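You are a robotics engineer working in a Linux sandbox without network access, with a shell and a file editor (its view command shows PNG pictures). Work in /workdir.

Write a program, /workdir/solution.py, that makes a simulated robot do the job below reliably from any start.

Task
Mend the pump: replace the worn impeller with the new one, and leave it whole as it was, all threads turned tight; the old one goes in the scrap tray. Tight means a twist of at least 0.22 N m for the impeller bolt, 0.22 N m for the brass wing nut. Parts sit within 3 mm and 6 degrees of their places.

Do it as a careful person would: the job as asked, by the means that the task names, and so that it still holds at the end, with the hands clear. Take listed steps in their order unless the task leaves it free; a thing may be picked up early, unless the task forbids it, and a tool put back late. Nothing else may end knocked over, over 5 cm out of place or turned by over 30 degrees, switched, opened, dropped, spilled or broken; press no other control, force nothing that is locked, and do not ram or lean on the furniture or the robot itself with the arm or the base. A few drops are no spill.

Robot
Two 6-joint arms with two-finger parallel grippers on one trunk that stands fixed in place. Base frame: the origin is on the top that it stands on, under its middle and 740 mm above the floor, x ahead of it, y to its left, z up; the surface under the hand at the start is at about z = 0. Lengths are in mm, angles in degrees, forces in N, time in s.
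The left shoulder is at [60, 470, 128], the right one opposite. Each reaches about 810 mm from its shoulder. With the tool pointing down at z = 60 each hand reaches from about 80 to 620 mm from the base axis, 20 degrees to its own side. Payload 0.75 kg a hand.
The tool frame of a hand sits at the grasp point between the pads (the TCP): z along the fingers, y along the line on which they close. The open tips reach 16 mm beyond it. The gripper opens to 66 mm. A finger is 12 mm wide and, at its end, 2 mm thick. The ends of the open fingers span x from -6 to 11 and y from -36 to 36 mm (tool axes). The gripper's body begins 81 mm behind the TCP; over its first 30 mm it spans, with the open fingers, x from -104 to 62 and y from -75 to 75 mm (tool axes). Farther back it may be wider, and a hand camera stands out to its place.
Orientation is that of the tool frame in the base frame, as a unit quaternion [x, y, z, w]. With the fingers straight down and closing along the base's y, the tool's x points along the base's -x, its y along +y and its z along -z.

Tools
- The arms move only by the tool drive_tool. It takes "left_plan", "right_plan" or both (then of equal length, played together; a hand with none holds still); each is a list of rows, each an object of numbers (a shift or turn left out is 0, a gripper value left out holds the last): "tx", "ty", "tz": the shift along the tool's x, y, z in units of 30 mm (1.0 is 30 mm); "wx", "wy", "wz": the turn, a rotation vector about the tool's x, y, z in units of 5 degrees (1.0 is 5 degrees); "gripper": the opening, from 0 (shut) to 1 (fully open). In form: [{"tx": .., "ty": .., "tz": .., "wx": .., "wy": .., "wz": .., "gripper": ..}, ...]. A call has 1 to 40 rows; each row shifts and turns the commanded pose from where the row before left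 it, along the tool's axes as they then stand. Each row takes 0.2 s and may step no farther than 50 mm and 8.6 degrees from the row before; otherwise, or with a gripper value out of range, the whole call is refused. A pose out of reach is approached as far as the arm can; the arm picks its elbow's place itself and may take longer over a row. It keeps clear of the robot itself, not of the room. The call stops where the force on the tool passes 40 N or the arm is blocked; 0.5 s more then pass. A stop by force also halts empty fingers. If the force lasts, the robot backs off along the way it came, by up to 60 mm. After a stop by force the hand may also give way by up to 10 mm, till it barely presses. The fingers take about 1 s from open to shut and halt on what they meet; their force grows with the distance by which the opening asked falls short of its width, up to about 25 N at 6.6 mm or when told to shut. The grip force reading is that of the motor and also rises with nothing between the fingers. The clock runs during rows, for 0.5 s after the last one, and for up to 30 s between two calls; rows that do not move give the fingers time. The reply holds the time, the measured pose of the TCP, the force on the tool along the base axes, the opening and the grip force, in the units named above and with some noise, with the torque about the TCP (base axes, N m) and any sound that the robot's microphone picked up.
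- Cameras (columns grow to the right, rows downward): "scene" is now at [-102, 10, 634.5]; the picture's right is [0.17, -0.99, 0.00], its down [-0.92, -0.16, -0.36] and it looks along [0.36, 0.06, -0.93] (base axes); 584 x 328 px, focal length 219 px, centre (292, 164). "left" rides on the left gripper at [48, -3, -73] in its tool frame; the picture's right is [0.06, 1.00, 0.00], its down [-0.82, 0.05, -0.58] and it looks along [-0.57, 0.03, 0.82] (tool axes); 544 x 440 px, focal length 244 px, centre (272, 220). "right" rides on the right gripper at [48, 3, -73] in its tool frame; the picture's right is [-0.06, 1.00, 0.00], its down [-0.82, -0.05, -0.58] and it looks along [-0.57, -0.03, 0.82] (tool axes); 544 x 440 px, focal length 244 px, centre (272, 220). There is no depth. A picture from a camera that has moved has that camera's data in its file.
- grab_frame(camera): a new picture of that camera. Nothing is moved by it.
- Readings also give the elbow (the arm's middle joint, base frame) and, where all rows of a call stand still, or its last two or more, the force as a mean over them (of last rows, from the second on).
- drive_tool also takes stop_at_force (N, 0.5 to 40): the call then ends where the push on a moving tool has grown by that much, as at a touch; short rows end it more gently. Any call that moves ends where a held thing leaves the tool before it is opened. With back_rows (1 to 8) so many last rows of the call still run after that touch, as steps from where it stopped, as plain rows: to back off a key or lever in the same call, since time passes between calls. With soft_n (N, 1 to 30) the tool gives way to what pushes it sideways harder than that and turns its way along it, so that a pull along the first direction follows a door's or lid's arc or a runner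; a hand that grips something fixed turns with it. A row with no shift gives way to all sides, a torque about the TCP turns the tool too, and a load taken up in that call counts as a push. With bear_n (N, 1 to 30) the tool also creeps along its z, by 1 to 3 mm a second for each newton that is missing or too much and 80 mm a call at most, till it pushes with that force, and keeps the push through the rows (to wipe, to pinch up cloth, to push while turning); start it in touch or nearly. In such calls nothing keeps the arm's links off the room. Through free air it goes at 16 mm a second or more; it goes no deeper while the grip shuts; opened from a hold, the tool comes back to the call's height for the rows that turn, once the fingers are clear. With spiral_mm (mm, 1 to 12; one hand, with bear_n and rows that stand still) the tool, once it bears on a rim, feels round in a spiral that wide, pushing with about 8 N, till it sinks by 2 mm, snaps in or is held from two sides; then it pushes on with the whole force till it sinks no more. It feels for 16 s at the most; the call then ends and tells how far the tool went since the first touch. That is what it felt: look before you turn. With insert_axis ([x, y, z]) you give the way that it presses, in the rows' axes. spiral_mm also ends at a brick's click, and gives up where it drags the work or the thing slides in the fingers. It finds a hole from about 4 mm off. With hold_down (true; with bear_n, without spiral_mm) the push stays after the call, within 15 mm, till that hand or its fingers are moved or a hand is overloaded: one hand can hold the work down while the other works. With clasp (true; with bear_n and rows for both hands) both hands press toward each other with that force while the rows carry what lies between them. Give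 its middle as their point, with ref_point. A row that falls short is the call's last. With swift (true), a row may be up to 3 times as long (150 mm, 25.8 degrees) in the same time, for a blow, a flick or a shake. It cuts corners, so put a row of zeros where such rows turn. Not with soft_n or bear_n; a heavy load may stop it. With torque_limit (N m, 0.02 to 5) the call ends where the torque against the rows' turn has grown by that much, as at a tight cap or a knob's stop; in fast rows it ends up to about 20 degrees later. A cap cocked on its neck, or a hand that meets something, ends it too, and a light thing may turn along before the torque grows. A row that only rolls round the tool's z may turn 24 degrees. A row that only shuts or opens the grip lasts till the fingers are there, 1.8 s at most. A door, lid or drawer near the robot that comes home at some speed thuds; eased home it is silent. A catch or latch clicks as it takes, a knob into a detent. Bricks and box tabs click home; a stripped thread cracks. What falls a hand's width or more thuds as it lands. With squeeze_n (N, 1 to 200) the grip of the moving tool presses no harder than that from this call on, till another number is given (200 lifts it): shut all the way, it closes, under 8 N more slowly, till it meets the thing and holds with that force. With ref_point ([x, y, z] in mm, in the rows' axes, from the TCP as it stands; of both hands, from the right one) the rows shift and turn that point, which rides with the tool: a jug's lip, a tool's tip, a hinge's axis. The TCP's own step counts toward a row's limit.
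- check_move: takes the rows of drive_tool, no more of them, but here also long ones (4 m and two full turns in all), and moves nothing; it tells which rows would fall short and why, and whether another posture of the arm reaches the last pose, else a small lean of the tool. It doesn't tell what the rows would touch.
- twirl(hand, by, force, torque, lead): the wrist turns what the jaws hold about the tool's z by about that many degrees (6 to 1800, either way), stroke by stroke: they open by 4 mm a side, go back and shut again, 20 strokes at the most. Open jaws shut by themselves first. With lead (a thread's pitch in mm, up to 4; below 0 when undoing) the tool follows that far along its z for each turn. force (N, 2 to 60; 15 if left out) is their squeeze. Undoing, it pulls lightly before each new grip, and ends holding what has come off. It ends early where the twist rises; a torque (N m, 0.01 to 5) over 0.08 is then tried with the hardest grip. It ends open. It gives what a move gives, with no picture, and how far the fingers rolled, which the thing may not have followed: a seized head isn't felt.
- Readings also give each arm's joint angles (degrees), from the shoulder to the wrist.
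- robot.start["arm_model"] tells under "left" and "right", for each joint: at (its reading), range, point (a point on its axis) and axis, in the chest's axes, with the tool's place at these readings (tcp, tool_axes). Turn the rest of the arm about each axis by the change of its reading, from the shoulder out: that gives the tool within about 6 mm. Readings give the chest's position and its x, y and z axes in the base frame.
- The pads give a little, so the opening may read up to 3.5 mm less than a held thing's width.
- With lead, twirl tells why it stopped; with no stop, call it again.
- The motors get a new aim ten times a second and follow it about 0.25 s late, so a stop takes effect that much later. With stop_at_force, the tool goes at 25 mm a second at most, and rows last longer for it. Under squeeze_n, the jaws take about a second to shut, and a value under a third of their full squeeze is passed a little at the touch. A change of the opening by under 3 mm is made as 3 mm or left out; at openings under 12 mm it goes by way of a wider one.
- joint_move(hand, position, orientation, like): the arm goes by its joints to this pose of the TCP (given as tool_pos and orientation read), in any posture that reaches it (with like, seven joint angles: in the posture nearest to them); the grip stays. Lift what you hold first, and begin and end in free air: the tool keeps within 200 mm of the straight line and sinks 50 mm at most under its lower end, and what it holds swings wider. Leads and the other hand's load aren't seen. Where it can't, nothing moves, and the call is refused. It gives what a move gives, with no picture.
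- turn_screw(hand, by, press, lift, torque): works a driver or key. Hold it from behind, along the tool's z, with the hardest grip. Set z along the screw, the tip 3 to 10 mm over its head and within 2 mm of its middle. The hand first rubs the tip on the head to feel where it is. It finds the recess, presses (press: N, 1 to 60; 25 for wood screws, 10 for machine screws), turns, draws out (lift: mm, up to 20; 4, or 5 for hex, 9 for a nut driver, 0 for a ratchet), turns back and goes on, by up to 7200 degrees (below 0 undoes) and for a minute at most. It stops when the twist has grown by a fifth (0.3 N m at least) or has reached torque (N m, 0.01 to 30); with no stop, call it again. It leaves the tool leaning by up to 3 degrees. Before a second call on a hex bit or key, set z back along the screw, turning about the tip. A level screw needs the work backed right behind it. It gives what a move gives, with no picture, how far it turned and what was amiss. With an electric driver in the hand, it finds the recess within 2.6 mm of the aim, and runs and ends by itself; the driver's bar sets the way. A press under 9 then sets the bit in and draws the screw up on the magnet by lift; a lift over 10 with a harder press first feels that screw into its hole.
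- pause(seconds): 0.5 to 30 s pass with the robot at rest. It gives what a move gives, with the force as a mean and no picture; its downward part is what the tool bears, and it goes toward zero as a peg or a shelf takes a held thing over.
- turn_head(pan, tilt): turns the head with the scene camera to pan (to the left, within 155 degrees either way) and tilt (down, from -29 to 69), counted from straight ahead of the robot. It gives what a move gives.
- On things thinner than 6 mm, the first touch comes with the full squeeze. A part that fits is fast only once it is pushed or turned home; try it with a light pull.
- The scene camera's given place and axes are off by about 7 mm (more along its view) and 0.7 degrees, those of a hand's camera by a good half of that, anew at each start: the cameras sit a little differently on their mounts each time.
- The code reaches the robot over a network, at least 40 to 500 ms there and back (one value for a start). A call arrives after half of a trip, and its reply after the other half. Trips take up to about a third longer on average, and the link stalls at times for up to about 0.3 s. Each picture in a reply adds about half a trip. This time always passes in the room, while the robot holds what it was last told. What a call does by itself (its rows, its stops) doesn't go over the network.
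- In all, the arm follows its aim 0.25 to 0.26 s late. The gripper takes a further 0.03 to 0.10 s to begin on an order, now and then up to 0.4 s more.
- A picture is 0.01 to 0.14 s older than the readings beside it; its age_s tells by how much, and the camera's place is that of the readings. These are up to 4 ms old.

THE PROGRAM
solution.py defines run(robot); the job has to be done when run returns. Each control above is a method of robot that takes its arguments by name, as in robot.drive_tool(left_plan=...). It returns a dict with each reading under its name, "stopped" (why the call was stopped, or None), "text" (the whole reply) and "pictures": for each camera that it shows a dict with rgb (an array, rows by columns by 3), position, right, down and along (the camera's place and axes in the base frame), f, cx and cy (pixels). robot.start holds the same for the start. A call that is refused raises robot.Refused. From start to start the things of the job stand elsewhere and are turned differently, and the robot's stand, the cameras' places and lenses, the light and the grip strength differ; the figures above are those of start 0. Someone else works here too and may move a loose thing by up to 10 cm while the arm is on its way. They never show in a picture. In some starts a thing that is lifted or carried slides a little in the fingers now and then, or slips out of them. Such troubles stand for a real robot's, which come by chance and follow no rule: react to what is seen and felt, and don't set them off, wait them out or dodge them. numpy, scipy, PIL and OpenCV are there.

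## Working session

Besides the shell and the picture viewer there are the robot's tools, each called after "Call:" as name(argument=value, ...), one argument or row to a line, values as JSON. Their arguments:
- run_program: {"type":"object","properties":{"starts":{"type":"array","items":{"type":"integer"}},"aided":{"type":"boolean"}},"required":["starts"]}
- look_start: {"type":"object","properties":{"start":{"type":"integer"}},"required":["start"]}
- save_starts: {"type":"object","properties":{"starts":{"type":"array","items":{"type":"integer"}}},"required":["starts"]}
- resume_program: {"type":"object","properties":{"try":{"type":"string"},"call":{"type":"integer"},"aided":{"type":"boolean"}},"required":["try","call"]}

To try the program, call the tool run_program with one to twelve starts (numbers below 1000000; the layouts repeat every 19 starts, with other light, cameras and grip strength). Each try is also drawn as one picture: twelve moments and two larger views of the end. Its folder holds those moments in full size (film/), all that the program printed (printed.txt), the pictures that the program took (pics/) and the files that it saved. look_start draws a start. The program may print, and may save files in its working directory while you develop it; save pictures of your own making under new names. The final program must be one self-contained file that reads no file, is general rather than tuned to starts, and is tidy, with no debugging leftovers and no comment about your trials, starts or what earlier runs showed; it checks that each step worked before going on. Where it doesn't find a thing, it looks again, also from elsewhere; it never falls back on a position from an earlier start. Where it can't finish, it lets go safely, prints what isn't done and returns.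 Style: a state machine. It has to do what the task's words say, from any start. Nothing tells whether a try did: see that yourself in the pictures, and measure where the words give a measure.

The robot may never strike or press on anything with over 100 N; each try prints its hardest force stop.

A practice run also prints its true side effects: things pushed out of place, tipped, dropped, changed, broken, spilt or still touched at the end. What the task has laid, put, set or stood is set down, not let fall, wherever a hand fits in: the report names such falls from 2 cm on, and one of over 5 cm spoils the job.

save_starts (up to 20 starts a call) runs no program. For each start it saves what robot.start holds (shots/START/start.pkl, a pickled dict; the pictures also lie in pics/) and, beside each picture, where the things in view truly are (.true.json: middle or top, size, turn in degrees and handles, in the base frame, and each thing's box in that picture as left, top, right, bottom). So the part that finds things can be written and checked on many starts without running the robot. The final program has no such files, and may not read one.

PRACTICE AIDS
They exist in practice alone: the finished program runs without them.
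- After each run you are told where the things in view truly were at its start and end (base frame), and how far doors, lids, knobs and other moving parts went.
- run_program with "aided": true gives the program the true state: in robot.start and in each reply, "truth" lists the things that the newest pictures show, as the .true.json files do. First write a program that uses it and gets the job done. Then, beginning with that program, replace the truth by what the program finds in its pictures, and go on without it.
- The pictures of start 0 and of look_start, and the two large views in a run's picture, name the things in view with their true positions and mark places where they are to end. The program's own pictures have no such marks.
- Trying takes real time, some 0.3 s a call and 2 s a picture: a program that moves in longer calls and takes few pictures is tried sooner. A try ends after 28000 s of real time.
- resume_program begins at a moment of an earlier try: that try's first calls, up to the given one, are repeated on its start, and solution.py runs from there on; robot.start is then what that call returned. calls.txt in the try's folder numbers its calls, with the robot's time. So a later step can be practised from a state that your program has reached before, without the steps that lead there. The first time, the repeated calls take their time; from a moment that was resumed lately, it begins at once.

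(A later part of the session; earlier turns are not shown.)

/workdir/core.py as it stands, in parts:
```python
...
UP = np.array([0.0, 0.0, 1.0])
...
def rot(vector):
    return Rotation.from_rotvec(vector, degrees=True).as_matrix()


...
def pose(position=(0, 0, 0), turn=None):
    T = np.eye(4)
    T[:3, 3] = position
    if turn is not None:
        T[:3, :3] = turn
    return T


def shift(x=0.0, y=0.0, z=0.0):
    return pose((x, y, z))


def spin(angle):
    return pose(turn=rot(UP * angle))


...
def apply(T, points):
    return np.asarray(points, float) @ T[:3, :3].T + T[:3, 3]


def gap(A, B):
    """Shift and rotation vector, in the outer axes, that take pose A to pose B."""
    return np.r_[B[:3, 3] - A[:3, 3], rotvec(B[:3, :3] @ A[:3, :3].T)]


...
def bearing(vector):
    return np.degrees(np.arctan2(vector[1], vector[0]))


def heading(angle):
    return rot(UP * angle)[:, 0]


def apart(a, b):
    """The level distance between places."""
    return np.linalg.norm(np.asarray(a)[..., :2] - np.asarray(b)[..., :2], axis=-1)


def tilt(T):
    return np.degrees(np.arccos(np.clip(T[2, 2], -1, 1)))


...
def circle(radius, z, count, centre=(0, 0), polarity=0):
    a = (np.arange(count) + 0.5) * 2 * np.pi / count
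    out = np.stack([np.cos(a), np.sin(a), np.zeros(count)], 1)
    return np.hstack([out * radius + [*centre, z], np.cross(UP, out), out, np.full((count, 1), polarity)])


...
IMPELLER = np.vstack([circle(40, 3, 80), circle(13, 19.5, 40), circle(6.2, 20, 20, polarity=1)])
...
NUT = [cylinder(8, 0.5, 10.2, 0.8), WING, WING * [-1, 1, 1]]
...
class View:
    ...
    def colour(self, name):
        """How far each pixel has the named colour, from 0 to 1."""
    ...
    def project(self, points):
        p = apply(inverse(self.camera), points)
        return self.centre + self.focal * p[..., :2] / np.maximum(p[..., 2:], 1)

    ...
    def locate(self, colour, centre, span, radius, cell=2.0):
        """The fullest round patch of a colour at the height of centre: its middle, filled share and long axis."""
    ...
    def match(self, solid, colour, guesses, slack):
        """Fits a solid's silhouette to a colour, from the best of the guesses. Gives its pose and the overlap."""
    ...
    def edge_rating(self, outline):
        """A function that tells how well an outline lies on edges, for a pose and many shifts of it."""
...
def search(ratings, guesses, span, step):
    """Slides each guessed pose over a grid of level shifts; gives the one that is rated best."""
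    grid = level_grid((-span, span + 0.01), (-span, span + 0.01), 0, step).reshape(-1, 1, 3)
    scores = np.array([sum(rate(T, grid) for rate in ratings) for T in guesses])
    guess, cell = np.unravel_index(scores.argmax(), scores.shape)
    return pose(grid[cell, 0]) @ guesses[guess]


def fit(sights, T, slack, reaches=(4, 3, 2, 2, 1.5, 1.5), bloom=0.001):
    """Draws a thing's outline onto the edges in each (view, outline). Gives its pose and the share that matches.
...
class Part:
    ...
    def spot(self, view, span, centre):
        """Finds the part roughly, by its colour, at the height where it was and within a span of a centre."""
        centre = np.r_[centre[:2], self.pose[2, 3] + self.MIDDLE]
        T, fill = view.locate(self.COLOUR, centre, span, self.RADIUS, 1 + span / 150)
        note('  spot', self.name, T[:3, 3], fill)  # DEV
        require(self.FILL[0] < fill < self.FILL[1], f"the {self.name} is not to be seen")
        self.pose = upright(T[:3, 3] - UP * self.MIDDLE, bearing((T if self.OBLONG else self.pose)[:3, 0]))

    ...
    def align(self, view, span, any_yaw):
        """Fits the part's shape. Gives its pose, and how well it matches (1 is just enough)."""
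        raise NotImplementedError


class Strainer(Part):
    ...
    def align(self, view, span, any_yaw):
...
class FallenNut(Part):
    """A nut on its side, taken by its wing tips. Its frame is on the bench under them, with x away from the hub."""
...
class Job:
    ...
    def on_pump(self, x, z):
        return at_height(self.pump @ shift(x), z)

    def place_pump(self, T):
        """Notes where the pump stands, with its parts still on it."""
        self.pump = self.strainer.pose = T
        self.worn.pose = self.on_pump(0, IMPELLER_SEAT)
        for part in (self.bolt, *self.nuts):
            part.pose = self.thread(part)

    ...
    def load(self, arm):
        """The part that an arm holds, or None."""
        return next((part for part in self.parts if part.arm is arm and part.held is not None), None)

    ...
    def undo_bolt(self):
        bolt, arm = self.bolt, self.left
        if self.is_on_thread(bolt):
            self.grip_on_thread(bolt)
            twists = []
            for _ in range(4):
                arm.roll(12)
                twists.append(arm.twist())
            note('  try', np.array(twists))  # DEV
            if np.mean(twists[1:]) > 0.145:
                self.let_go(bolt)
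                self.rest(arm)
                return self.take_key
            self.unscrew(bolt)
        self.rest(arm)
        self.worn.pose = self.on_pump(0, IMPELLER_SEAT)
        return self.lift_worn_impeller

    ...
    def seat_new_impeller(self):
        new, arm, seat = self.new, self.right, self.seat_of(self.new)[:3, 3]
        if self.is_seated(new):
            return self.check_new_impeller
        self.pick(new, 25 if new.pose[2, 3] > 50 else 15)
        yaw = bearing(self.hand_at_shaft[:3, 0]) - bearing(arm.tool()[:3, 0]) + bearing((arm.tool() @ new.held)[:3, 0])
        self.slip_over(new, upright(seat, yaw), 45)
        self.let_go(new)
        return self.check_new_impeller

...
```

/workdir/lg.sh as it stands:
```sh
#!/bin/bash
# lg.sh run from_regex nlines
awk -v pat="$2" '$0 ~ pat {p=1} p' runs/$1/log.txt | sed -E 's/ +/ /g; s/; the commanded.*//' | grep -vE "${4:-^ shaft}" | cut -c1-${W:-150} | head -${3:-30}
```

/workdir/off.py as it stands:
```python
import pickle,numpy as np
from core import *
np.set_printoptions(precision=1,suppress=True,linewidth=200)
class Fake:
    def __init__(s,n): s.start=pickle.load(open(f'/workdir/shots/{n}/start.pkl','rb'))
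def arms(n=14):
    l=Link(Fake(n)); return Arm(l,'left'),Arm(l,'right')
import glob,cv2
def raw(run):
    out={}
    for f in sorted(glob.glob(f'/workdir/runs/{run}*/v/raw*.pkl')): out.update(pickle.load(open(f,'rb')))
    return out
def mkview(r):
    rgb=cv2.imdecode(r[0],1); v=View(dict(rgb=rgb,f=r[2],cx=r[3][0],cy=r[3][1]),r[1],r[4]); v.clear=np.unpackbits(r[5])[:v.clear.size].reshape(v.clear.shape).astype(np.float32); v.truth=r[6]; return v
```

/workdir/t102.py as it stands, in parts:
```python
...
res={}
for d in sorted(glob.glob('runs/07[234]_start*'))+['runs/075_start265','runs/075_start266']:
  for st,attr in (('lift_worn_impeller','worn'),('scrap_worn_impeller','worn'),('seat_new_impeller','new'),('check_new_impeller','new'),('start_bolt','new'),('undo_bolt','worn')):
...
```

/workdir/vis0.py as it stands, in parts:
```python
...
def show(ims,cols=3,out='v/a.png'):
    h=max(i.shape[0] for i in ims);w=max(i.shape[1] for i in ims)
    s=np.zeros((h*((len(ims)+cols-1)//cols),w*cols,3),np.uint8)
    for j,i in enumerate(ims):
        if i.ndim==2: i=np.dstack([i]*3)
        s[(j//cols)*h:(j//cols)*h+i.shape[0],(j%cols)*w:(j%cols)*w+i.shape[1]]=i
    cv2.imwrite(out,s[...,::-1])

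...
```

Call:
run_program(
  starts=[245,256,257,258,259,260,261,262,263,264,265,266],
)

```text
start 245: the program ran to its end; ended at 964 s after 446 calls; force stops 0; side effects: none; picture: runs/076_start245/film.png
truly, at the start (base frame, mm): new impeller middle [113.0, -120.0, 10.0], turned 138.0 degrees; pump strainer middle [190.0, 50.0, 134.0], turned -90.0 degrees; brass wing nut middle [190.0, 112.0, 154.0], turned -90.0 degrees; brass wing nut middle [190.0, -12.0, 154.0], turned -90.0 degrees; worn impeller middle [190.0, 50.0, 108.0], turned -90.0 degrees; scrap tray top [171.0, -314.0, 4.0], turned 58.0 degrees; yellow hex key middle [259.0, -186.0, 62.0], turned 0.0 degrees; scrap tray middle [171.0, -314.0, 15.0], turned -122.0 degrees; leaflet middle [483.0, 306.0, 133.0], turned -86.0 degrees
truly, at the end (base frame, mm): new impeller middle [113.0, -120.0, 10.0], turned 138.0 degrees; pump strainer middle [190.0, 50.0, 134.0], turned -90.0 degrees; brass wing nut middle [203.0, 116.0, 150.0], turned -132.0 degrees; brass wing nut middle [190.0, -12.0, 154.0], turned -90.0 degrees; worn impeller middle [190.0, 50.0, 108.0], turned -90.0 degrees; scrap tray top [171.0, -314.0, 4.0], turned 58.0 degrees; yellow hex key middle [259.0, -186.0, 62.0], turned 0.0 degrees; scrap tray middle [171.0, -314.0, 15.0], turned -122.0 degrees; leaflet middle [483.0, 306.0, 133.0], turned -86.0 degrees
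park_nut: rehearsed drop
park_nut: the left wing nut is nowhere to be seen
park_nut: the left wing nut is nowhere to be seen
park_nut: the left wing nut is nowhere to be seen
park_nut: the left wing nut is nowhere to be seen
park_nut: the left wing nut is nowhere to be seen
park_nut: the left wing nut is nowhere to be seen
Not done: open the pump, scrap the worn impeller, seat the new impeller, tighten the impeller bolt, seat the strainer, tighten the left wing nut, tighten the right wing nut

start 256: the program ran to its end; ended at 307 s after 207 calls; force stops 0; side effects: none; picture: runs/076_start256/film.png
truly, at the start (base frame, mm): new impeller middle [122.0, -126.0, 10.0], turned 54.0 degrees; pump strainer middle [190.0, 50.0, 134.0], turned -90.0 degrees; brass wing nut middle [190.0, 112.0, 154.0], turned -90.0 degrees; brass wing nut middle [190.0, -12.0, 154.0], turned -90.0 degrees; worn impeller middle [190.0, 50.0, 108.0], turned -90.0 degrees; scrap tray top [214.0, -297.0, 4.0], turned 88.0 degrees; yellow hex key middle [259.0, -186.0, 62.0], turned 0.0 degrees; leaflet middle [459.0, 231.0, 133.0], turned -97.0 degrees; scrap tray middle [214.0, -297.0, 15.0], turned -92.0 degrees
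truly, at the end (base frame, mm): new impeller middle [122.0, -126.0, 10.0], turned 54.0 degrees; pump strainer middle [190.0, 50.0, 134.0], turned -90.0 degrees; brass wing nut middle [37.0, 233.0, 12.0], turned 89.0 degrees; brass wing nut middle [190.0, -12.0, 154.0], turned -90.0 degrees; worn impeller middle [190.0, 50.0, 108.0], turned -90.0 degrees; scrap tray top [214.0, -297.0, 4.0], turned 88.0 degrees; yellow hex key middle [259.0, -186.0, 62.0], turned 0.0 degrees; scrap tray middle [214.0, -297.0, 15.0], turned -92.0 degrees; leaflet middle [459.0, 231.0, 133.0], turned -97.0 degrees
park_nut: rehearsed drop

start 257: the program ran to its end; ended at 278 s after 189 calls; force stops 0; side effects: none; picture: runs/076_start257/film.png
truly, at the start (base frame, mm): new impeller middle [97.0, -123.0, 10.0], turned -63.0 degrees; pump strainer middle [190.0, 50.0, 134.0], turned -90.0 degrees; brass wing nut middle [190.0, 112.0, 154.0], turned -90.0 degrees; brass wing nut middle [190.0, -12.0, 154.0], turned -90.0 degrees; worn impeller middle [190.0, 50.0, 108.0], turned -90.0 degrees; scrap tray top [138.0, -297.0, 4.0], turned 70.0 degrees; yellow hex key middle [259.0, -186.0, 62.0], turned 0.0 degrees; scrap tray middle [138.0, -297.0, 15.0], turned -110.0 degrees; leaflet middle [463.0, 338.0, 133.0], turned -85.0 degrees
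truly, at the end (base frame, mm): new impeller middle [97.0, -123.0, 10.0], turned -63.0 degrees; pump strainer middle [190.0, 50.0, 134.0], turned -90.0 degrees; brass wing nut middle [56.0, 244.0, 12.0], turned 89.0 degrees; brass wing nut middle [190.0, -12.0, 154.0], turned -90.0 degrees; worn impeller middle [190.0, 50.0, 108.0], turned -90.0 degrees; scrap tray top [138.0, -297.0, 4.0], turned 70.0 degrees; yellow hex key middle [259.0, -186.0, 62.0], turned 0.0 degrees; leaflet middle [463.0, 338.0, 133.0], turned -85.0 degrees; scrap tray middle [138.0, -297.0, 15.0], turned -110.0 degrees
park_nut: rehearsed drop

start 258: the program ran to its end; ended at 325 s after 200 calls; force stops 0; side effects: none; picture: runs/076_start258/film.png
truly, at the start (base frame, mm): new impeller middle [96.0, -108.0, 10.0], turned 118.0 degrees; pump strainer middle [190.0, 50.0, 134.0], turned -90.0 degrees; brass wing nut middle [190.0, 112.0, 154.0], turned -90.0 degrees; brass wing nut middle [190.0, -12.0, 154.0], turned -90.0 degrees; worn impeller middle [190.0, 50.0, 108.0], turned -90.0 degrees; scrap tray top [55.0, -256.0, 4.0], turned 81.0 degrees; yellow hex key middle [259.0, -186.0, 62.0], turned 0.0 degrees; leaflet middle [381.0, 390.0, 133.0], turned -98.0 degrees; scrap tray middle [55.0, -256.0, 15.0], turned -99.0 degrees
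truly, at the end (base frame, mm): new impeller middle [96.0, -108.0, 10.0], turned 118.0 degrees; pump strainer middle [190.0, 50.0, 134.0], turned -90.0 degrees; brass wing nut middle [183.0, 298.0, 12.0], turned -60.0 degrees; brass wing nut middle [190.0, -12.0, 154.0], turned -90.0 degrees; worn impeller middle [190.0, 50.0, 108.0], turned -90.0 degrees; scrap tray top [55.0, -256.0, 4.0], turned 81.0 degrees; leaflet middle [381.0, 390.0, 133.0], turned -98.0 degrees; yellow hex key middle [259.0, -186.0, 62.0], turned 0.0 degrees; scrap tray middle [55.0, -256.0, 15.0], turned -99.0 degrees
park_nut: rehearsed drop

start 259: the program ran to its end; ended at 1137 s after 442 calls; force stops 0; side effects: none; picture: runs/076_start259/film.png
truly, at the start (base frame, mm): new impeller middle [66.0, -118.0, 10.0], turned -51.0 degrees; pump strainer middle [190.0, 50.0, 134.0], turned -90.0 degrees; brass wing nut middle [190.0, 112.0, 154.0], turned -90.0 degrees; brass wing nut middle [190.0, -12.0, 154.0], turned -90.0 degrees; worn impeller middle [190.0, 50.0, 108.0], turned -90.0 degrees; scrap tray top [108.0, -264.0, 4.0], turned 78.0 degrees; yellow hex key middle [259.0, -186.0, 62.0], turned 0.0 degrees; leaflet middle [440.0, 198.0, 133.0], turned -87.0 degrees; scrap tray middle [108.0, -264.0, 15.0], turned -102.0 degrees
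truly, at the end (base frame, mm): new impeller middle [66.0, -118.0, 10.0], turned -51.0 degrees; pump strainer middle [190.0, 50.0, 134.0], turned -90.0 degrees; brass wing nut middle [215.0, 105.0, 149.0], turned -142.0 degrees; brass wing nut middle [190.0, -12.0, 154.0], turned -90.0 degrees; worn impeller middle [190.0, 50.0, 108.0], turned -90.0 degrees; scrap tray top [108.0, -264.0, 4.0], turned 78.0 degrees; yellow hex key middle [259.0, -186.0, 62.0], turned 0.0 degrees; scrap tray middle [108.0, -264.0, 15.0], turned -102.0 degrees; leaflet middle [440.0, 198.0, 133.0], turned -87.0 degrees
park_nut: rehearsed drop
park_nut: the left wing nut is nowhere to be seen
park_nut: the left wing nut is nowhere to be seen
park_nut: the left wing nut is nowhere to be seen
park_nut: the left wing nut is nowhere to be seen
park_nut: the left wing nut is nowhere to be seen
park_nut: the left wing nut is nowhere to be seen
Not done: open the pump, scrap the worn impeller, seat the new impeller, tighten the impeller bolt, seat the strainer, tighten the left wing nut, tighten the right wing nut

start 260: the program ran to its end; ended at 490 s after 338 calls; force stops 0; side effects: none; picture: runs/076_start260/film.png
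truly, at the start (base frame, mm): new impeller middle [125.0, -81.0, 10.0], turned 170.0 degrees; pump strainer middle [190.0, 100.0, 134.0], turned -90.0 degrees; brass wing nut middle [190.0, 162.0, 154.0], turned -90.0 degrees; brass wing nut middle [190.0, 38.0, 154.0], turned -90.0 degrees; worn impeller middle [190.0, 100.0, 108.0], turned -90.0 degrees; scrap tray top [158.0, -238.0, 4.0], turned 73.0 degrees; yellow hex key middle [259.0, -136.0, 62.0], turned 0.0 degrees; leaflet middle [493.0, 228.0, 133.0], turned -88.0 degrees; scrap tray middle [158.0, -238.0, 15.0], turned -107.0 degrees
truly, at the end (base frame, mm): new impeller middle [125.0, -81.0, 10.0], turned 170.0 degrees; pump strainer middle [190.0, 100.0, 134.0], turned -90.0 degrees; brass wing nut middle [170.0, 346.0, 7.0], turned 161.0 degrees; brass wing nut middle [190.0, 38.0, 154.0], turned -90.0 degrees; worn impeller middle [190.0, 100.0, 108.0], turned -90.0 degrees; scrap tray top [158.0, -238.0, 4.0], turned 73.0 degrees; yellow hex key middle [259.0, -136.0, 62.0], turned 0.0 degrees; scrap tray middle [158.0, -238.0, 15.0], turned -107.0 degrees; leaflet middle [493.0, 228.0, 133.0], turned -88.0 degrees
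park_nut: rehearsed drop
park_nut: the hand does not get down to the left wing nut
park_nut: the hand does not get down to the left wing nut
park_nut: the hand does not get down to the left wing nut
park_nut: the hand does not get down to the left wing nut
park_nut: the hand does not get down to the left wing nut
park_nut: the hand does not get down to the left wing nut
Not done: open the pump, scrap the worn impeller, seat the new impeller, tighten the impeller bolt, seat the strainer, tighten the left wing nut, tighten the right wing nut

start 261: the program ran to its end; ended at 619 s after 414 calls; force stops 0; side effects: none; picture: runs/076_start261/film.png
truly, at the start (base frame, mm): new impeller middle [122.0, -127.0, 10.0], turned -100.0 degrees; pump strainer middle [190.0, 50.0, 134.0], turned -90.0 degrees; brass wing nut middle [190.0, 112.0, 154.0], turned -90.0 degrees; brass wing nut middle [190.0, -12.0, 154.0], turned -90.0 degrees; worn impeller middle [190.0, 50.0, 108.0], turned -90.0 degrees; scrap tray top [63.0, -282.0, 4.0], turned 75.0 degrees; yellow hex key middle [259.0, -186.0, 62.0], turned 0.0 degrees; leaflet middle [446.0, 204.0, 133.0], turned -88.0 degrees; scrap tray middle [63.0, -282.0, 15.0], turned -105.0 degrees
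truly, at the end (base frame, mm): new impeller middle [122.0, -127.0, 10.0], turned -100.0 degrees; pump strainer middle [190.0, 50.0, 134.0], turned -90.0 degrees; brass wing nut middle [91.0, 338.0, 7.0], turned 135.0 degrees; brass wing nut middle [190.0, -12.0, 154.0], turned -90.0 degrees; worn impeller middle [190.0, 50.0, 108.0], turned -90.0 degrees; scrap tray top [63.0, -282.0, 4.0], turned 75.0 degrees; yellow hex key middle [259.0, -186.0, 62.0], turned 0.0 degrees; scrap tray middle [63.0, -282.0, 15.0], turned -105.0 degrees; leaflet middle [446.0, 204.0, 133.0], turned -88.0 degrees
park_nut: rehearsed drop
park_nut: the hand does not get down to the left wing nut
park_nut: the hand does not get down to the left wing nut
park_nut: the hand does not get down to the left wing nut
park_nut: the hand does not get down to the left wing nut
park_nut: the hand does not get down to the left wing nut
park_nut: the hand does not get down to the left wing nut
Not done: open the pump, scrap the worn impeller, seat the new impeller, tighten the impeller bolt, seat the strainer, tighten the left wing nut, tighten the right wing nut

start 262: the program ran to its end; ended at 820 s after 462 calls; force stops 0; side effects: none; picture: runs/076_start262/film.png
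truly, at the start (base frame, mm): new impeller middle [48.0, -120.0, 10.0], turned -85.0 degrees; pump strainer middle [190.0, 0.0, 134.0], turned -90.0 degrees; brass wing nut middle [190.0, 62.0, 154.0], turned -90.0 degrees; brass wing nut middle [190.0, -62.0, 154.0], turned -90.0 degrees; worn impeller middle [190.0, 0.0, 108.0], turned -90.0 degrees; scrap tray top [44.0, -265.0, 4.0], turned 95.0 degrees; yellow hex key middle [259.0, -236.0, 62.0], turned 0.0 degrees; scrap tray middle [44.0, -265.0, 15.0], turned -85.0 degrees
truly, at the end (base frame, mm): new impeller middle [48.0, -120.0, 10.0], turned -85.0 degrees; pump strainer middle [190.0, 0.0, 134.0], turned -90.0 degrees; brass wing nut middle [299.0, 267.0, 12.0], turned -45.0 degrees; brass wing nut middle [190.0, -62.0, 154.0], turned -90.0 degrees; worn impeller middle [190.0, 0.0, 108.0], turned -90.0 degrees; scrap tray top [44.0, -265.0, 4.0], turned 95.0 degrees; yellow hex key middle [259.0, -236.0, 62.0], turned 0.0 degrees; scrap tray middle [44.0, -265.0, 15.0], turned -85.0 degrees
park_nut: rehearsed drop
park_nut: the left wing nut is nowhere to be seen
park_nut: the left wing nut is nowhere to be seen
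park_nut: the left wing nut is nowhere to be seen

start 263: the program ran to its end; ended at 288 s after 194 calls; force stops 0; side effects: none; picture: runs/076_start263/film.png
truly, at the start (base frame, mm): new impeller middle [19.0, -138.0, 10.0], turned -83.0 degrees; pump strainer middle [190.0, 0.0, 134.0], turned -90.0 degrees; brass wing nut middle [190.0, 62.0, 154.0], turned -90.0 degrees; brass wing nut middle [190.0, -62.0, 154.0], turned -90.0 degrees; worn impeller middle [190.0, 0.0, 108.0], turned -90.0 degrees; scrap tray top [80.0, -278.0, 4.0], turned 98.0 degrees; yellow hex key middle [259.0, -236.0, 62.0], turned 0.0 degrees; leaflet middle [387.0, 335.0, 133.0], turned -89.0 degrees; scrap tray middle [80.0, -278.0, 15.0], turned -82.0 degrees
truly, at the end (base frame, mm): new impeller middle [19.0, -138.0, 10.0], turned -83.0 degrees; pump strainer middle [190.0, 0.0, 134.0], turned -90.0 degrees; brass wing nut middle [25.0, 151.0, 12.0], turned -62.0 degrees; brass wing nut middle [190.0, -62.0, 154.0], turned -90.0 degrees; worn impeller middle [190.0, 0.0, 108.0], turned -90.0 degrees; scrap tray top [80.0, -278.0, 4.0], turned 98.0 degrees; leaflet middle [387.0, 335.0, 133.0], turned -89.0 degrees; yellow hex key middle [259.0, -236.0, 62.0], turned 0.0 degrees; scrap tray middle [80.0, -278.0, 15.0], turned -82.0 degrees
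park_nut: rehearsed drop

start 264: the program ran to its end; ended at 1229 s after 898 calls; force stops 0; side effects: none; picture: runs/076_start264/film.png
truly, at the start (base frame, mm): new impeller middle [113.0, -120.0, 10.0], turned 138.0 degrees; pump strainer middle [190.0, 50.0, 134.0], turned -90.0 degrees; brass wing nut middle [190.0, 112.0, 154.0], turned -90.0 degrees; brass wing nut middle [190.0, -12.0, 154.0], turned -90.0 degrees; worn impeller middle [190.0, 50.0, 108.0], turned -90.0 degrees; scrap tray top [171.0, -314.0, 4.0], turned 58.0 degrees; yellow hex key middle [259.0, -186.0, 62.0], turned 0.0 degrees; leaflet middle [483.0, 306.0, 133.0], turned -86.0 degrees; scrap tray middle [171.0, -314.0, 15.0], turned -122.0 degrees
truly, at the end (base frame, mm): new impeller middle [113.0, -120.0, 10.0], turned 138.0 degrees; pump strainer middle [233.0, 267.0, 26.0], turned -90.0 degrees; impeller bolt middle [11.0, 144.0, 11.0], turned 102.0 degrees; brass wing nut middle [46.0, 238.0, 12.0], turned 59.0 degrees; brass wing nut middle [40.0, -232.0, 12.0], turned 74.0 degrees; worn impeller middle [192.0, 50.0, 121.0], turned -90.0 degrees; scrap tray top [171.0, -314.0, 4.0], turned 58.0 degrees; yellow hex key middle [261.0, -186.0, 62.0], turned -1.0 degrees; scrap tray middle [171.0, -314.0, 15.0], turned -122.0 degrees; leaflet middle [483.0, 306.0, 133.0], turned -86.0 degrees
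scrap_worn_impeller: rehearsed drop
scrap_worn_impeller: the worn impeller is nowhere to be seen
scrap_worn_impeller: the fingers have missed the worn impeller
scrap_worn_impeller: stopped in row 1 (right hand): the held thing left the tool; the commanded pose is now the measured one
scrap_worn_impeller: the fingers have missed the worn impeller
scrap_worn_impeller: the fingers have missed the worn impeller
scrap_worn_impeller: the fingers have missed the worn impeller
Not done: scrap the worn impeller, seat the new impeller, tighten the impeller bolt, seat the strainer, tighten the left wing nut, tighten the right wing nut

start 265: the program ran to its end; ended at 1010 s after 803 calls; force stops 0; side effects: pump bolt is still touched; picture: runs/076_start265/film.png
truly, at the start (base frame, mm): new impeller middle [45.0, -115.0, 10.0], turned 78.0 degrees; pump strainer middle [190.0, 50.0, 134.0], turned -90.0 degrees; brass wing nut middle [190.0, 112.0, 154.0], turned -90.0 degrees; brass wing nut middle [190.0, -12.0, 154.0], turned -90.0 degrees; worn impeller middle [190.0, 50.0, 108.0], turned -90.0 degrees; scrap tray top [71.0, -260.0, 4.0], turned 83.0 degrees; yellow hex key middle [259.0, -186.0, 62.0], turned 0.0 degrees; leaflet middle [426.0, 265.0, 133.0], turned -92.0 degrees; scrap tray middle [71.0, -260.0, 15.0], turned -97.0 degrees
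truly, at the end (base frame, mm): new impeller middle [45.0, -115.0, 10.0], turned 78.0 degrees; pump strainer middle [222.0, 269.0, 26.0], turned -90.0 degrees; impeller bolt middle [223.0, 452.0, 307.0], turned -125.0 degrees; brass wing nut middle [55.0, 245.0, 12.0], turned 62.0 degrees; brass wing nut middle [281.0, -403.0, 12.0], turned -13.0 degrees; worn impeller middle [66.0, -257.0, 14.0], turned -72.0 degrees; scrap tray top [71.0, -259.0, 4.0], turned 83.0 degrees; yellow hex key middle [260.0, -184.0, 62.0], turned 1.0 degrees; leaflet middle [426.0, 265.0, 133.0], turned -92.0 degrees; scrap tray middle [71.0, -259.0, 15.0], turned -97.0 degrees
scrap_worn_impeller: rehearsed drop
scrap_worn_impeller: stopped in row 1 (right hand): the held thing left the tool; the commanded pose is now the measured one

start 266: the program ran to its end; ended at 1299 s after 953 calls; force stops 0; side effects: pump worn was dropped, not set down; picture: runs/076_start266/film.png
truly, at the start (base frame, mm): new impeller middle [126.0, -70.0, 10.0], turned 87.0 degrees; pump strainer middle [140.0, 100.0, 134.0], turned -90.0 degrees; brass wing nut middle [140.0, 162.0, 154.0], turned -90.0 degrees; brass wing nut middle [140.0, 38.0, 154.0], turned -90.0 degrees; worn impeller middle [140.0, 100.0, 108.0], turned -90.0 degrees; scrap tray top [17.0, -212.0, 4.0], turned 100.0 degrees; leaflet middle [456.0, 378.0, 133.0], turned -90.0 degrees; yellow hex key middle [209.0, -136.0, 62.0], turned 0.0 degrees
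truly, at the end (base frame, mm): new impeller middle [126.0, -70.0, 10.0], turned 87.0 degrees; pump strainer middle [258.0, 346.0, 26.0], turned -89.0 degrees; impeller bolt middle [113.0, 286.0, 11.0], turned -129.0 degrees; brass wing nut middle [-4.0, 261.0, 12.0], turned 45.0 degrees; brass wing nut middle [362.0, -305.0, 12.0], turned -1.0 degrees; worn impeller middle [142.0, -48.0, 25.0], turned -80.0 degrees; scrap tray top [17.0, -212.0, 4.0], turned 100.0 degrees; leaflet middle [456.0, 378.0, 133.0], turned -90.0 degrees; yellow hex key middle [211.0, -138.0, 62.0], turned 1.0 degrees; scrap tray middle [17.0, -212.0, 15.0], turned -80.0 degrees
scrap_worn_impeller: rehearsed drop
scrap_worn_impeller: the worn impeller is nowhere to be seen
scrap_worn_impeller: the worn impeller is nowhere to be seen
scrap_worn_impeller: the worn impeller is nowhere to be seen
scrap_worn_impeller: the worn impeller is nowhere to be seen
scrap_worn_impeller: the worn impeller is nowhere to be seen
scrap_worn_impeller: the worn impeller is nowhere to be seen
Not done: scrap the worn impeller, seat the new impeller, tighten the impeller bolt, seat the strainer, tighten the left wing nut, tighten the right wing nut
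```

```bash
cd /workdir
echo "## 260"; W=170 ./lg.sh 076_start260 "rehearsed" 40 | grep -v "spot.* 0.0[0-9]*$" | tail -22; echo "## 261"; W=170 ./lg.sh 076_start261 "rehearsed" 40 | grep -B3 -m1 "get down"; for s in 245 259; do echo "## $s"; ./lg.sh 076_start$s "rehearsed" 16 | grep -E "lying|see|spot"; done
```

```text
## 260
 spot left wing nut [178.67 349.37 12. ] 0.44
 best -1.97 -15
 spot left wing nut [171.19 346.97 12. ] 0.36
 spot left wing nut [173.16 346.2 5. ] 0.4
 lying 0.79 1.18
 see left wing nut [170.71 339.9 0. ] -107 0.0 d [-2.45 -6.3 0. ] 1.18
 best -1.62 -167
 best -6.44 -107
 see left wing nut [171.71 339.83 0. ] -108 0.0 d [ 1. -0.07 0. ] 1.26
 see left wing nut [171.4 339.71 0. ] -108 0.0 d [-0.31 -0.13 0. ] 1.27
 glide 16 6.5 2.9 [[-0.8, -0.8, -0.8, -0.8, -0.9], [1.3, 1.3, 1.3, 1.3, 1.3], [28.6, 28.6, 28.5, 28.5, 28.4]]
TROUBLE Trouble('the hand does not get down to the left wing nut')
== park_nut call 188 t 294.1
 spot left wing nut [178.76 349.39 12. ] 0.43
 best -1.96 -15
 spot left wing nut [171.19 347.08 12. ] 0.36
 spot left wing nut [173.22 346.22 5. ] 0.4
 lying 0.79 1.18
 see left wing nut [170.74 339.96 0. ] -107 0.0 d [-2.49 -6.26 0. ] 1.18
 best -1.62 -167
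 best -6.06 -107
 see left wing nut [171.7 339.53 0. ] -108 0.0 d [ 0.96 -0.43 0. ] 1.26
## 261
 see left wing nut [ 87.28 333.4 0. ] -136 0.0 d [ 2.12 -0.47 0. ] 1.27
 see left wing nut [ 87.59 333.5 0. ] -136 0.0 d [0.31 0.1 0. ] 1.27
 glide 28 7.3 2.5 [[-1.3, -1.3, -1.4, -1.4, -1.4], [-0.1, -0.1, -0.0, 0.1, 0.2], [76.1, 76.1, 76.0, 76.0, 75.9]]
TROUBLE Trouble('the hand does not get down to the left wing nut')
## 245
 see left wing nut [193.12 111.84 150.05] 14 0.1 d [ 5.78 -0.82 -0.08] 0.82
 see left wing nut [193.12 111.84 150.05] 14 0.1 d [ 5.78 -0.82 -0.08] 0.82
 spot left wing nut [186.62 50.33 154.15] 0.0
 spot left wing nut [186.62 50.33 154.15] 0.0
 spot left wing nut [133.23 -14.56 154.15] 0.29
 spot left wing nut [103.97 -45.63 154.15] 0.42
 spot left wing nut [104.45 -46.79 147.15] 0.39
 lying 0.88 0.88
 see left wing nut [100.45 -47.04 142.22] -177 0.1 d [-3.52 -1.41 0.06] 0.88
 see left wing nut [100.45 -47.04 142.22] -177 0.1 d [-3.52 -1.41 0.06] 0.88
 spot left wing nut [186.62 50.33 154.15] 0.0
 spot left wing nut [271.95 80.19 154.15] 0.0
## 259
 see left wing nut [199.86 105.06 150.07] 154 0.1 d [11.83 -6.55 -0.06] 0.75
 see left wing nut [199.86 105.06 150.07] 154 0.1 d [11.83 -6.55 -0.06] 0.75
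 spot left wing nut [187.42 49.27 154.07] 0.0
 spot left wing nut [187.42 49.27 154.07] 0.0
 spot left wing nut [222.16 125.71 154.07] 0.01
 spot left wing nut [266.05 22.5 154.07] 0.0
 spot left wing nut [223.7 108.5 154.07] 0.15
 spot left wing nut [216.65 108.46 154.07] 0.29
 spot left wing nut [218.02 106.21 147.07] 0.32
 lying 0.83 0.9
 see left wing nut [211.37 109.84 142.07] 151 0.0 d [-6.65 3.63 -0. ] 0.9
 see left wing nut [211.37 109.84 142.07] 151 0.0 d [-6.65 3.63 -0. ] 0.9
```

```bash
cd /workdir && echo "## 264"; W=160 ./lg.sh 076_start264 "rehearsed" 60 | grep -vE "spot|best" | head -34
```

```text
## 264
TROUBLE Trouble('rehearsed drop')
== scrap_worn_impeller call 689 t 931.5
 tint 0.38
 see worn impeller [178.17 40.04 121.13] 109 7.3 d [-7.52 -7.98 20.83] 0.77
TROUBLE Trouble('the worn impeller is nowhere to be seen')
== scrap_worn_impeller call 710 t 967.2
 tint 0.36
 see worn impeller [178.98 40.02 120. ] 110 0.6 d [-6.71 -8. 19.7 ] 1.02
 tint 0.42
 see worn impeller [188.1 38.05 124.69] 132 0.4 d [ 9.12 -1.96 4.69] 1.3
 tint 0.38
 see worn impeller [182.58 36.86 123.92] 130 0.2 d [-5.51 -1.2 -0.77] 1.43
 tint 0.34
 see worn impeller [181.45 36.91 121.58] 130 0.2 d [-1.14 0.06 -2.33] 1.12
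 glide 19 3.1 9.9 [[-0.2, -0.1, 0.1, 0.5, 0.6], [-1.2, -1.2, -1.3, -1.3, -1.3], [2.6, 2.6, 2.5, 2.6, 2.6]]
 missed 3.3
TROUBLE Trouble('the fingers have missed the worn impeller')
== scrap_worn_impeller call 745 t 1017.4
 tint 0.35
 see worn impeller [181.58 36.89 123.64] 144 0.5 d [ 0.14 -0.03 2.05] 1.25
 tint 0.41
 see worn impeller [183.48 36.16 124.33] 144 0.3 d [ 1.89 -0.73 0.7 ] 1.36
 tint 0.36
 see worn impeller [184.37 36.13 122.12] 152 0.2 d [ 0.89 -0.03 -2.21] 1.28
 glide 13 5.8 5.3 [[-0.5, -0.5, -0.6, -0.5, 0.0], [-0.9, -0.9, -0.6, -0.5, 0.1], [4.5, 2.7, 1.3, 1.1, 0.1]]
 tint 0.28
 see worn impeller [185.7 34.85 120.65] 146 1.1 d [ 1.33 -1.28 -1.47] 1.03
 STOP stopped in row 1 (right hand): the held thing left the tool
TROUBLE Trouble('stopped in row 1 (right hand): the held thing left the tool
== scrap_worn_impeller call 777 t 1055.8
 tint 0.34
 see worn impeller [178.11 39.89 121.32] 64 0.4 d [-7.59 -8.13 21.01] 1.19
 tint 0.36
 see worn impeller [179.72 37.68 123.15] 74 0.2 d [ 1.61 -2.21 1.83] 1.36
```

```bash
cd /workdir && awk '$1>=166 && $1<=187' runs/076_start260/trace.txt | cut -c1-260 | sed -n '1,6p;20,22p'; echo; n=$(grep -B1 -m1 "get down" runs/076_start261/log.txt >/dev/null; grep -A1 -m1 "get down" runs/076_start261/log.txt | tail -1 | awk '{print $4}'); awk -v n=$n '$1>=n-31 && $1<=n' runs/076_start261/trace.txt | cut -c1-260 | sed -n '1,4p;16,17p;30,31p'; python3 - <<'EOF'
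from off import *
l,r=arms(); print(l.limits.tolist(), l.shoulder)
EOF
```

```text
166 l 2 ask 0.0 0.0 0.0 p 231.9 455.0 320.4 F -5.0 0.1 -6.3 M 0.02 -0.23 0.01 o 66.0 0.0 q 8.2 -31.5 0.0 101.1 -3.0 111.2 7.4 
167 l 12 ask -69.7 -90.3 -250.2 p 183.4 353.3 74.8 F -1.2 -0.5 6.8 M 0.24 0.14 -0.04 o 66.0 0.0 q 46.7 -28.6 0.0 147.6 -3.1 61.5 30.8 
169 l 2 ask 0.0 0.0 0.0 p 182.4 353.8 73.9 F 0.0 -2.0 2.9 M 0.06 0.07 0.00 o 58.0 0.0 q 46.8 -28.6 0.0 147.8 -3.1 61.4 30.9 
170 l 28 ask -18.6 -13.3 -10.9 p 174.7 341.8 62.7 F 1.5 1.5 6.1 M 0.18 0.21 0.01 o 58.0 0.1 q 51.3 -26.3 0.0 148.8 -3.2 58.0 -57.2 
172 l 1 ask -0.4 0.8 -25.9 p 175.1 342.4 45.6 F -0.5 -0.9 6.8 M 0.26 0.16 0.01 o 58.0 0.2 q 50.8 -23.5 0.0 150.8 -3.1 53.4 -58.1 ["left hand out of reach, approached as far as the arm can: row 1 (row 1: the arm would meet the robot's body; short by 9."]
174 l 1 ask -0.5 -0.2 -3.0 p 175.3 342.1 44.6 F -1.7 -0.9 6.5 M 0.20 0.12 -0.03 o 58.0 0.0 q 50.8 -23.2 0.0 150.8 -3.1 53.1 -58.2 

165 l 2 ask 0.0 0.0 0.0 p 96.3 339.3 101.1 F 0.1 -0.7 6.3 M 0.28 0.09 0.02 o 58.0 0.0 q 76.0 -40.7 0.0 148.8 -1.1 71.6 41.8 
166 l 29 ask -18.8 4.0 -37.5 p 86.5 335.7 104.5 F -1.7 2.0 6.6 M 0.19 0.13 0.06 o 58.0 0.0 q 80.1 -40.3 0.0 148.0 -0.9 72.4 -56.2 ["left hand out of reach, approached as far as the arm can: row 26 (row 26: the arm would meet the robot's body; short by "]
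168 l 2 ask 2.5 -3.3 -67.6 p 86.7 336.0 103.5 F -1.8 2.6 6.0 M 0.25 0.12 0.04 o 58.0 0.0 q 80.0 -40.3 0.0 148.2 -0.9 72.2 -56.2 ["left hand out of reach, approached as far as the arm can: row 1 (row 1: the arm would meet the robot's body; short by 36"]
170 l 1 ask 1.2 -1.3 -3.0 p 87.0 335.7 102.2 F -2.1 1.4 7.4 M 0.27 0.11 0.05 o 58.0 0.1 q 79.9 -40.2 0.0 148.4 -0.9 71.8 -56.3 
182 l 1 ask 0.2 -0.4 -3.0 p 88.4 332.6 91.9 F 0.0 2.7 4.6 M 0.24 0.07 0.03 o 58.0 0.1 q 79.6 -38.0 0.0 149.4 -1.0 68.9 -56.7 
183 l 1 ask 0.4 -0.5 -3.0 p 88.4 332.6 91.8 F 0.7 2.7 4.9 M 0.22 0.09 -0.02 o 58.0 0.1 q 79.6 -38.0 0.0 149.4 -1.0 68.9 -56.7 ["left hand out of reach, approached as far as the arm can: row 1 (row 1: the arm would meet the robot's body; short by 3."]
196 l 1 ask 0.1 -0.8 -3.0 p 88.9 333.1 90.7 F -1.3 2.7 2.5 M 0.11 0.05 0.05 o 58.0 0.0 q 79.4 -37.8 0.0 149.6 -1.0 68.8 -56.7 ["left hand out of reach, approached as far as the arm can: row 1 (row 1: the arm would meet the robot's body; short by 4."]
[[-175.0, 175.0], [-104.0, 70.0], [2.0, 178.0], [-175.0, 175.0], [-105.0, 126.0], [-175.0, 175.0]] [ 60.1 470.  128. ]
```

```bash
cd /workdir && export OMP_NUM_THREADS=1; python3 - <<'EOF'
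from off import *
from vis0 import show
ims=[]
def crop(run,k,p,r=55,col='brass'):
    R=raw(run); v=mkview(R[k]); c=v.project(np.array([p],float))[0].astype(int)+r; rgb=cv2.imdecode(R[k][0],1)
    for im in (rgb,np.dstack([v.colour(col)*v.clear*255]*3).astype(np.uint8)):
        im=np.pad(im,((r,r),(r,r),(0,0)))[c[1]-r:c[1]+r,c[0]-r:c[0]+r]; ims.append(cv2.resize(im[::-1,::-1],(220,220),interpolation=cv2.INTER_AREA if r>110 else cv2.INTER_NEAREST))
def after(run,st,i):
    n=int(sorted(glob.glob(f'runs/{run}/cp*{st}.pkl'))[1].split('cp')[1][:4]); return [k for k in sorted(raw(run)) if k>n][i]
for s,p in ((245,[203,116,150]),(259,[215,105,149])):
    r=f'076_start{s}'; crop(r,after(r,'park_nut',0),p); crop(r,after(r,'park_nut',1),p,20); crop(r,after(r,'park_nut',3),p,35)
r='076_start264'
for i in (0,13,14): crop(r,after(r,'scrap_worn_impeller',i),[188,50,115],150,'rust')
show(ims,6)
EOF
```

```text
(no output)
```

View /workdir/v/a.png

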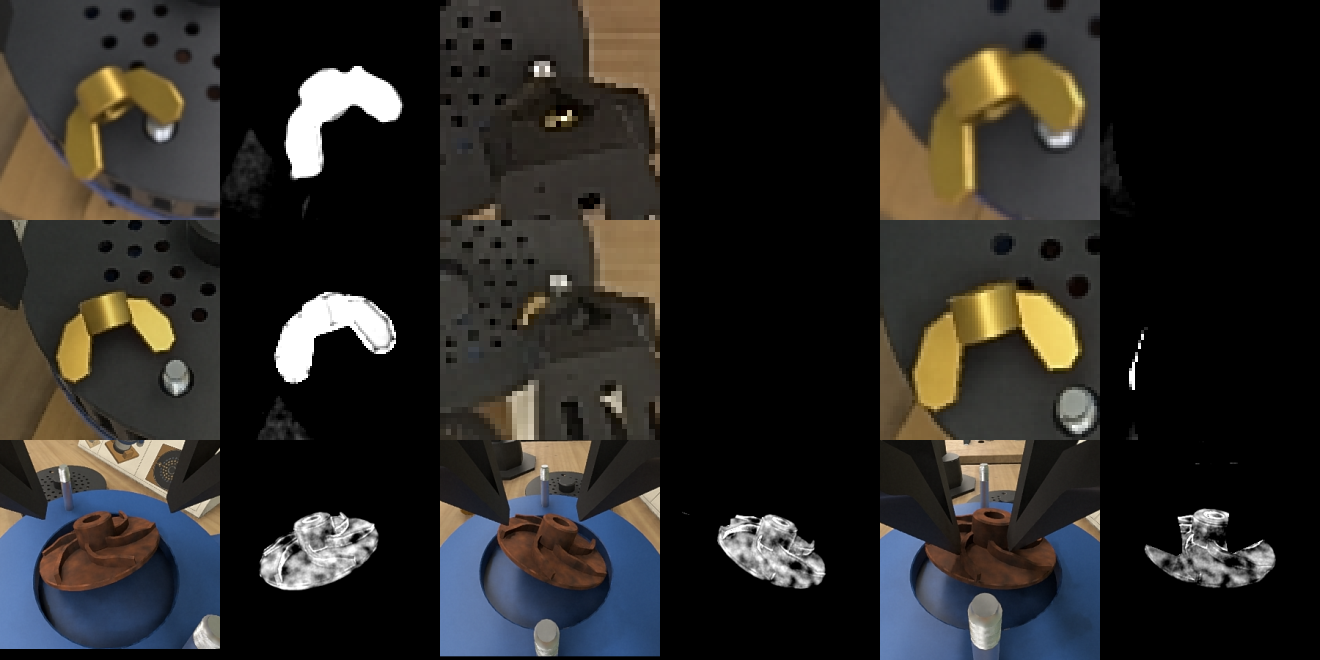

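```bash
cd /workdir && export OMP_NUM_THREADS=1; cat > t103.py <<'EOF'
from off import *
import core,re
from scipy.optimize import minimize
core.note=lambda *a:None
def after(run,st,i):
    n=int(sorted(glob.glob(f'runs/{run}/cp*{st}.pkl'))[1].split('cp')[1][:4]); R=raw(run); return mkview(R[[k for k in sorted(R) if k>n][i]])
cases=[(after('076_start259','park_nut',0),[215,105,142]),(after('075_start245','park_nut',0),[194,112,142]),(after('076_start245','park_nut',0),[203,116,142])]
for run,p in (('076_start260',[171,346,0]),('076_start261',[90,338,0])):
    R=raw(run); ks=[k for k in sorted(R) if abs(R[k][1][2,3]-150)<25 and apart(R[k][1][:3,3],np.array(p))<70]; cases.append((mkview(R[ks[0]]),p))
base=shift(-16.2,0,10.5)@pose(turn=rot([0,112,0]))@spin(90)
def solid(x):
    cx,cz,an,a,b=x; d=np.array([np.cos(np.radians(an)),np.sin(np.radians(an))]); n=np.array([-d[1],d[0]])
    P=[np.array([cx,cz])+s*a*u*d+t*b*w*n for u,w in ((1,.45),(.5,1)) for s in(1,-1) for t in(1,-1)]
    W=np.array([(p[0],y,p[1]) for p in P for y in(-2,2)]); return [apply(base,q) for q in (NUT[0],W,W*[-1,1,1])],P
Ts=[]
for v,p in cases:
    f=FallenNut('n',None,shift(*p)); f.spot(v,20,np.array(p,float)); T,s=f.align(v,9,False); Ts.append(T); print(round(s*.65,2),T[:3,3],end='; ')
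def cost(x):
    S=solid(x)[0]; return -np.mean([v.match(S,'brass',[T],[9,9,.01,.01,.01,30])[1] for (v,p),T in zip(cases,Ts)])
r=minimize(cost,[12.5,12,58,11,5.5],method='Nelder-Mead',options=dict(maxfev=150,initial_simplex=np.array([12.5,12,58,11,5.5])+np.vstack([np.zeros(5),np.diag([1,1,6,1,1])])))
print('\n',r.x,r.fun,np.round(solid(r.x)[1],1).tolist()); S=solid(r.x)[0]
print([(round(float(o),2),gap(T,T2)[[0,1,5]]) for (v,p),T in zip(cases,Ts) for T2,o in [v.match(S,'brass',[T],[9,9,.01,.01,.01,30])]])
EOF
time python3 t103.py
cat > t104.py <<'EOF'
from off import *
import core,time
core.note=lambda *a:None; core.NewImpeller=core.Impeller
HULL=[np.vstack([circle(r,z,24)[:,:3] for r,z in ((40,0),(40,3),(38,8),(13,20))])]
def after(run,st,i,j=1):
    cp=sorted(glob.glob(f'runs/{run}/cp*{st}.pkl'))[j]; job=pickle.load(open(cp,'rb'))[0]; R=raw(run); return job,mkview(R[[k for k in sorted(R) if k>job.link.calls][i]])
W='scrap_worn_impeller'
for a in (('076_start264',W,0),('076_start264',W,13),('075_start266',W,0),('075_start264',W,0),('075_start265',W,0),('074_start256','lift_worn_impeller',0,0),('074_start257','lift_worn_impeller',0,0),('074_start256','check_new_impeller',0,0),('074_start258','check_new_impeller',0,0)):
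    job,v=after(*a); p=job.new if 'new' in a[1] else job.worn; p.held=None; seat=job.on_pump(0,100); t=time.time()
    T0=v.locate(p.COLOUR,seat[:3,3]+UP*16,45,40)[0]
    g=[shift(z=z-6)@T0@pose(turn=rot(a*heading(y))) for z in (-10,0,10) for a,ys in ((0,[0]),(20,range(0,360,45))) for y in ys]
    T,o=v.match(HULL,p.COLOUR,g,[20,20,15,20,20,.1])
    T1=search([v.edge_rating(IMPELLER)],[shift(z=z)@T@pose(turn=rot([x,y,0])) for z in(-4,-2,0,2,4) for x in(-8,-4,0,4,8) for y in(-8,-4,0,4,8)],5,.8)
    T1,s=fit([(v,IMPELLER)],T1,[5,5,4,3,3,.1])
    print(a[0],a[2],T[:3,3],round(tilt(T)),round(bearing(T[:3,2])),round(o,2),'|',T1[:3,3],round(tilt(T1)),round(bearing(T1[:3,2])),round(s/.4,2),'mid',apply(T1,UP*10),round(time.time()-t,1))
EOF
python3 t104.py
```

```text
0.66 [210.1 110.  142. ]; 0.7 [187.  117.3 142. ]; 0.69 [196.  119.2 142. ]; 0.77 [170.7 339.9   0. ]; 0.82 [ 87.6 333.5   0. ]; 
 [12.4 13.1 63.9 10.6  5.3] -0.8856590390205383 [[14.9, 23.7], [19.2, 21.6], [5.6, 4.7], [9.9, 2.6], [10.0, 20.2], [19.5, 15.5], [5.3, 10.7], [14.9, 6.0]]
[(0.87, array([ 0.3, -0.2, -1.7])), (0.89, array([ 0.2, -0.2, -3.1])), (0.86, array([ 0.5, -0.4, -1.5])), (0.92, array([ 0.1,  0.2, -1.5])), (0.9, array([0. , 0.1, 0.6]))]
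076_start264 0 [184.6  56.6 112.8] 30 90 0.96 | [183.1  54.6 117.4] 26 91 1.54 mid [183.   59.  126.4] 0.7
076_start264 13 [188.6  53.6 113.1] 30 44 0.97 | [189.1  51.8 116.8] 27 39 1.94 mid [192.6  54.6 125.7] 0.7
075_start266 0 [130.2  56.  124.1] 53 95 0.98 | [134.7  55.6 128.5] 53 96 1.2 mid [133.8  63.5 134.6] 0.7
real	0m34.356s
user	0m33.971s
sys	0m0.176s
Traceback (most recent call last):
  File "/workdir/t104.py", line 9, in <module>
    job,v=after(*a); p=job.new if 'new' in a[1] else job.worn; p.held=None; seat=job.on_pump(0,100); t=time.time()
          ~~~~~^^^^
  File "/workdir/t104.py", line 6, in after
    cp=sorted(glob.glob(f'runs/{run}/cp*{st}.pkl'))[j]; job=pickle.load(open(cp,'rb'))[0]; R=raw(run); return job,mkview(R[[k for k in sorted(R) if k>job.link.calls][i]])
                                                                                                                           ~~~~~~~~~~~~~~~~~~~~~~~~~~~~~~~~~~~~~~~~~~^^^
IndexError: list index out of range
```

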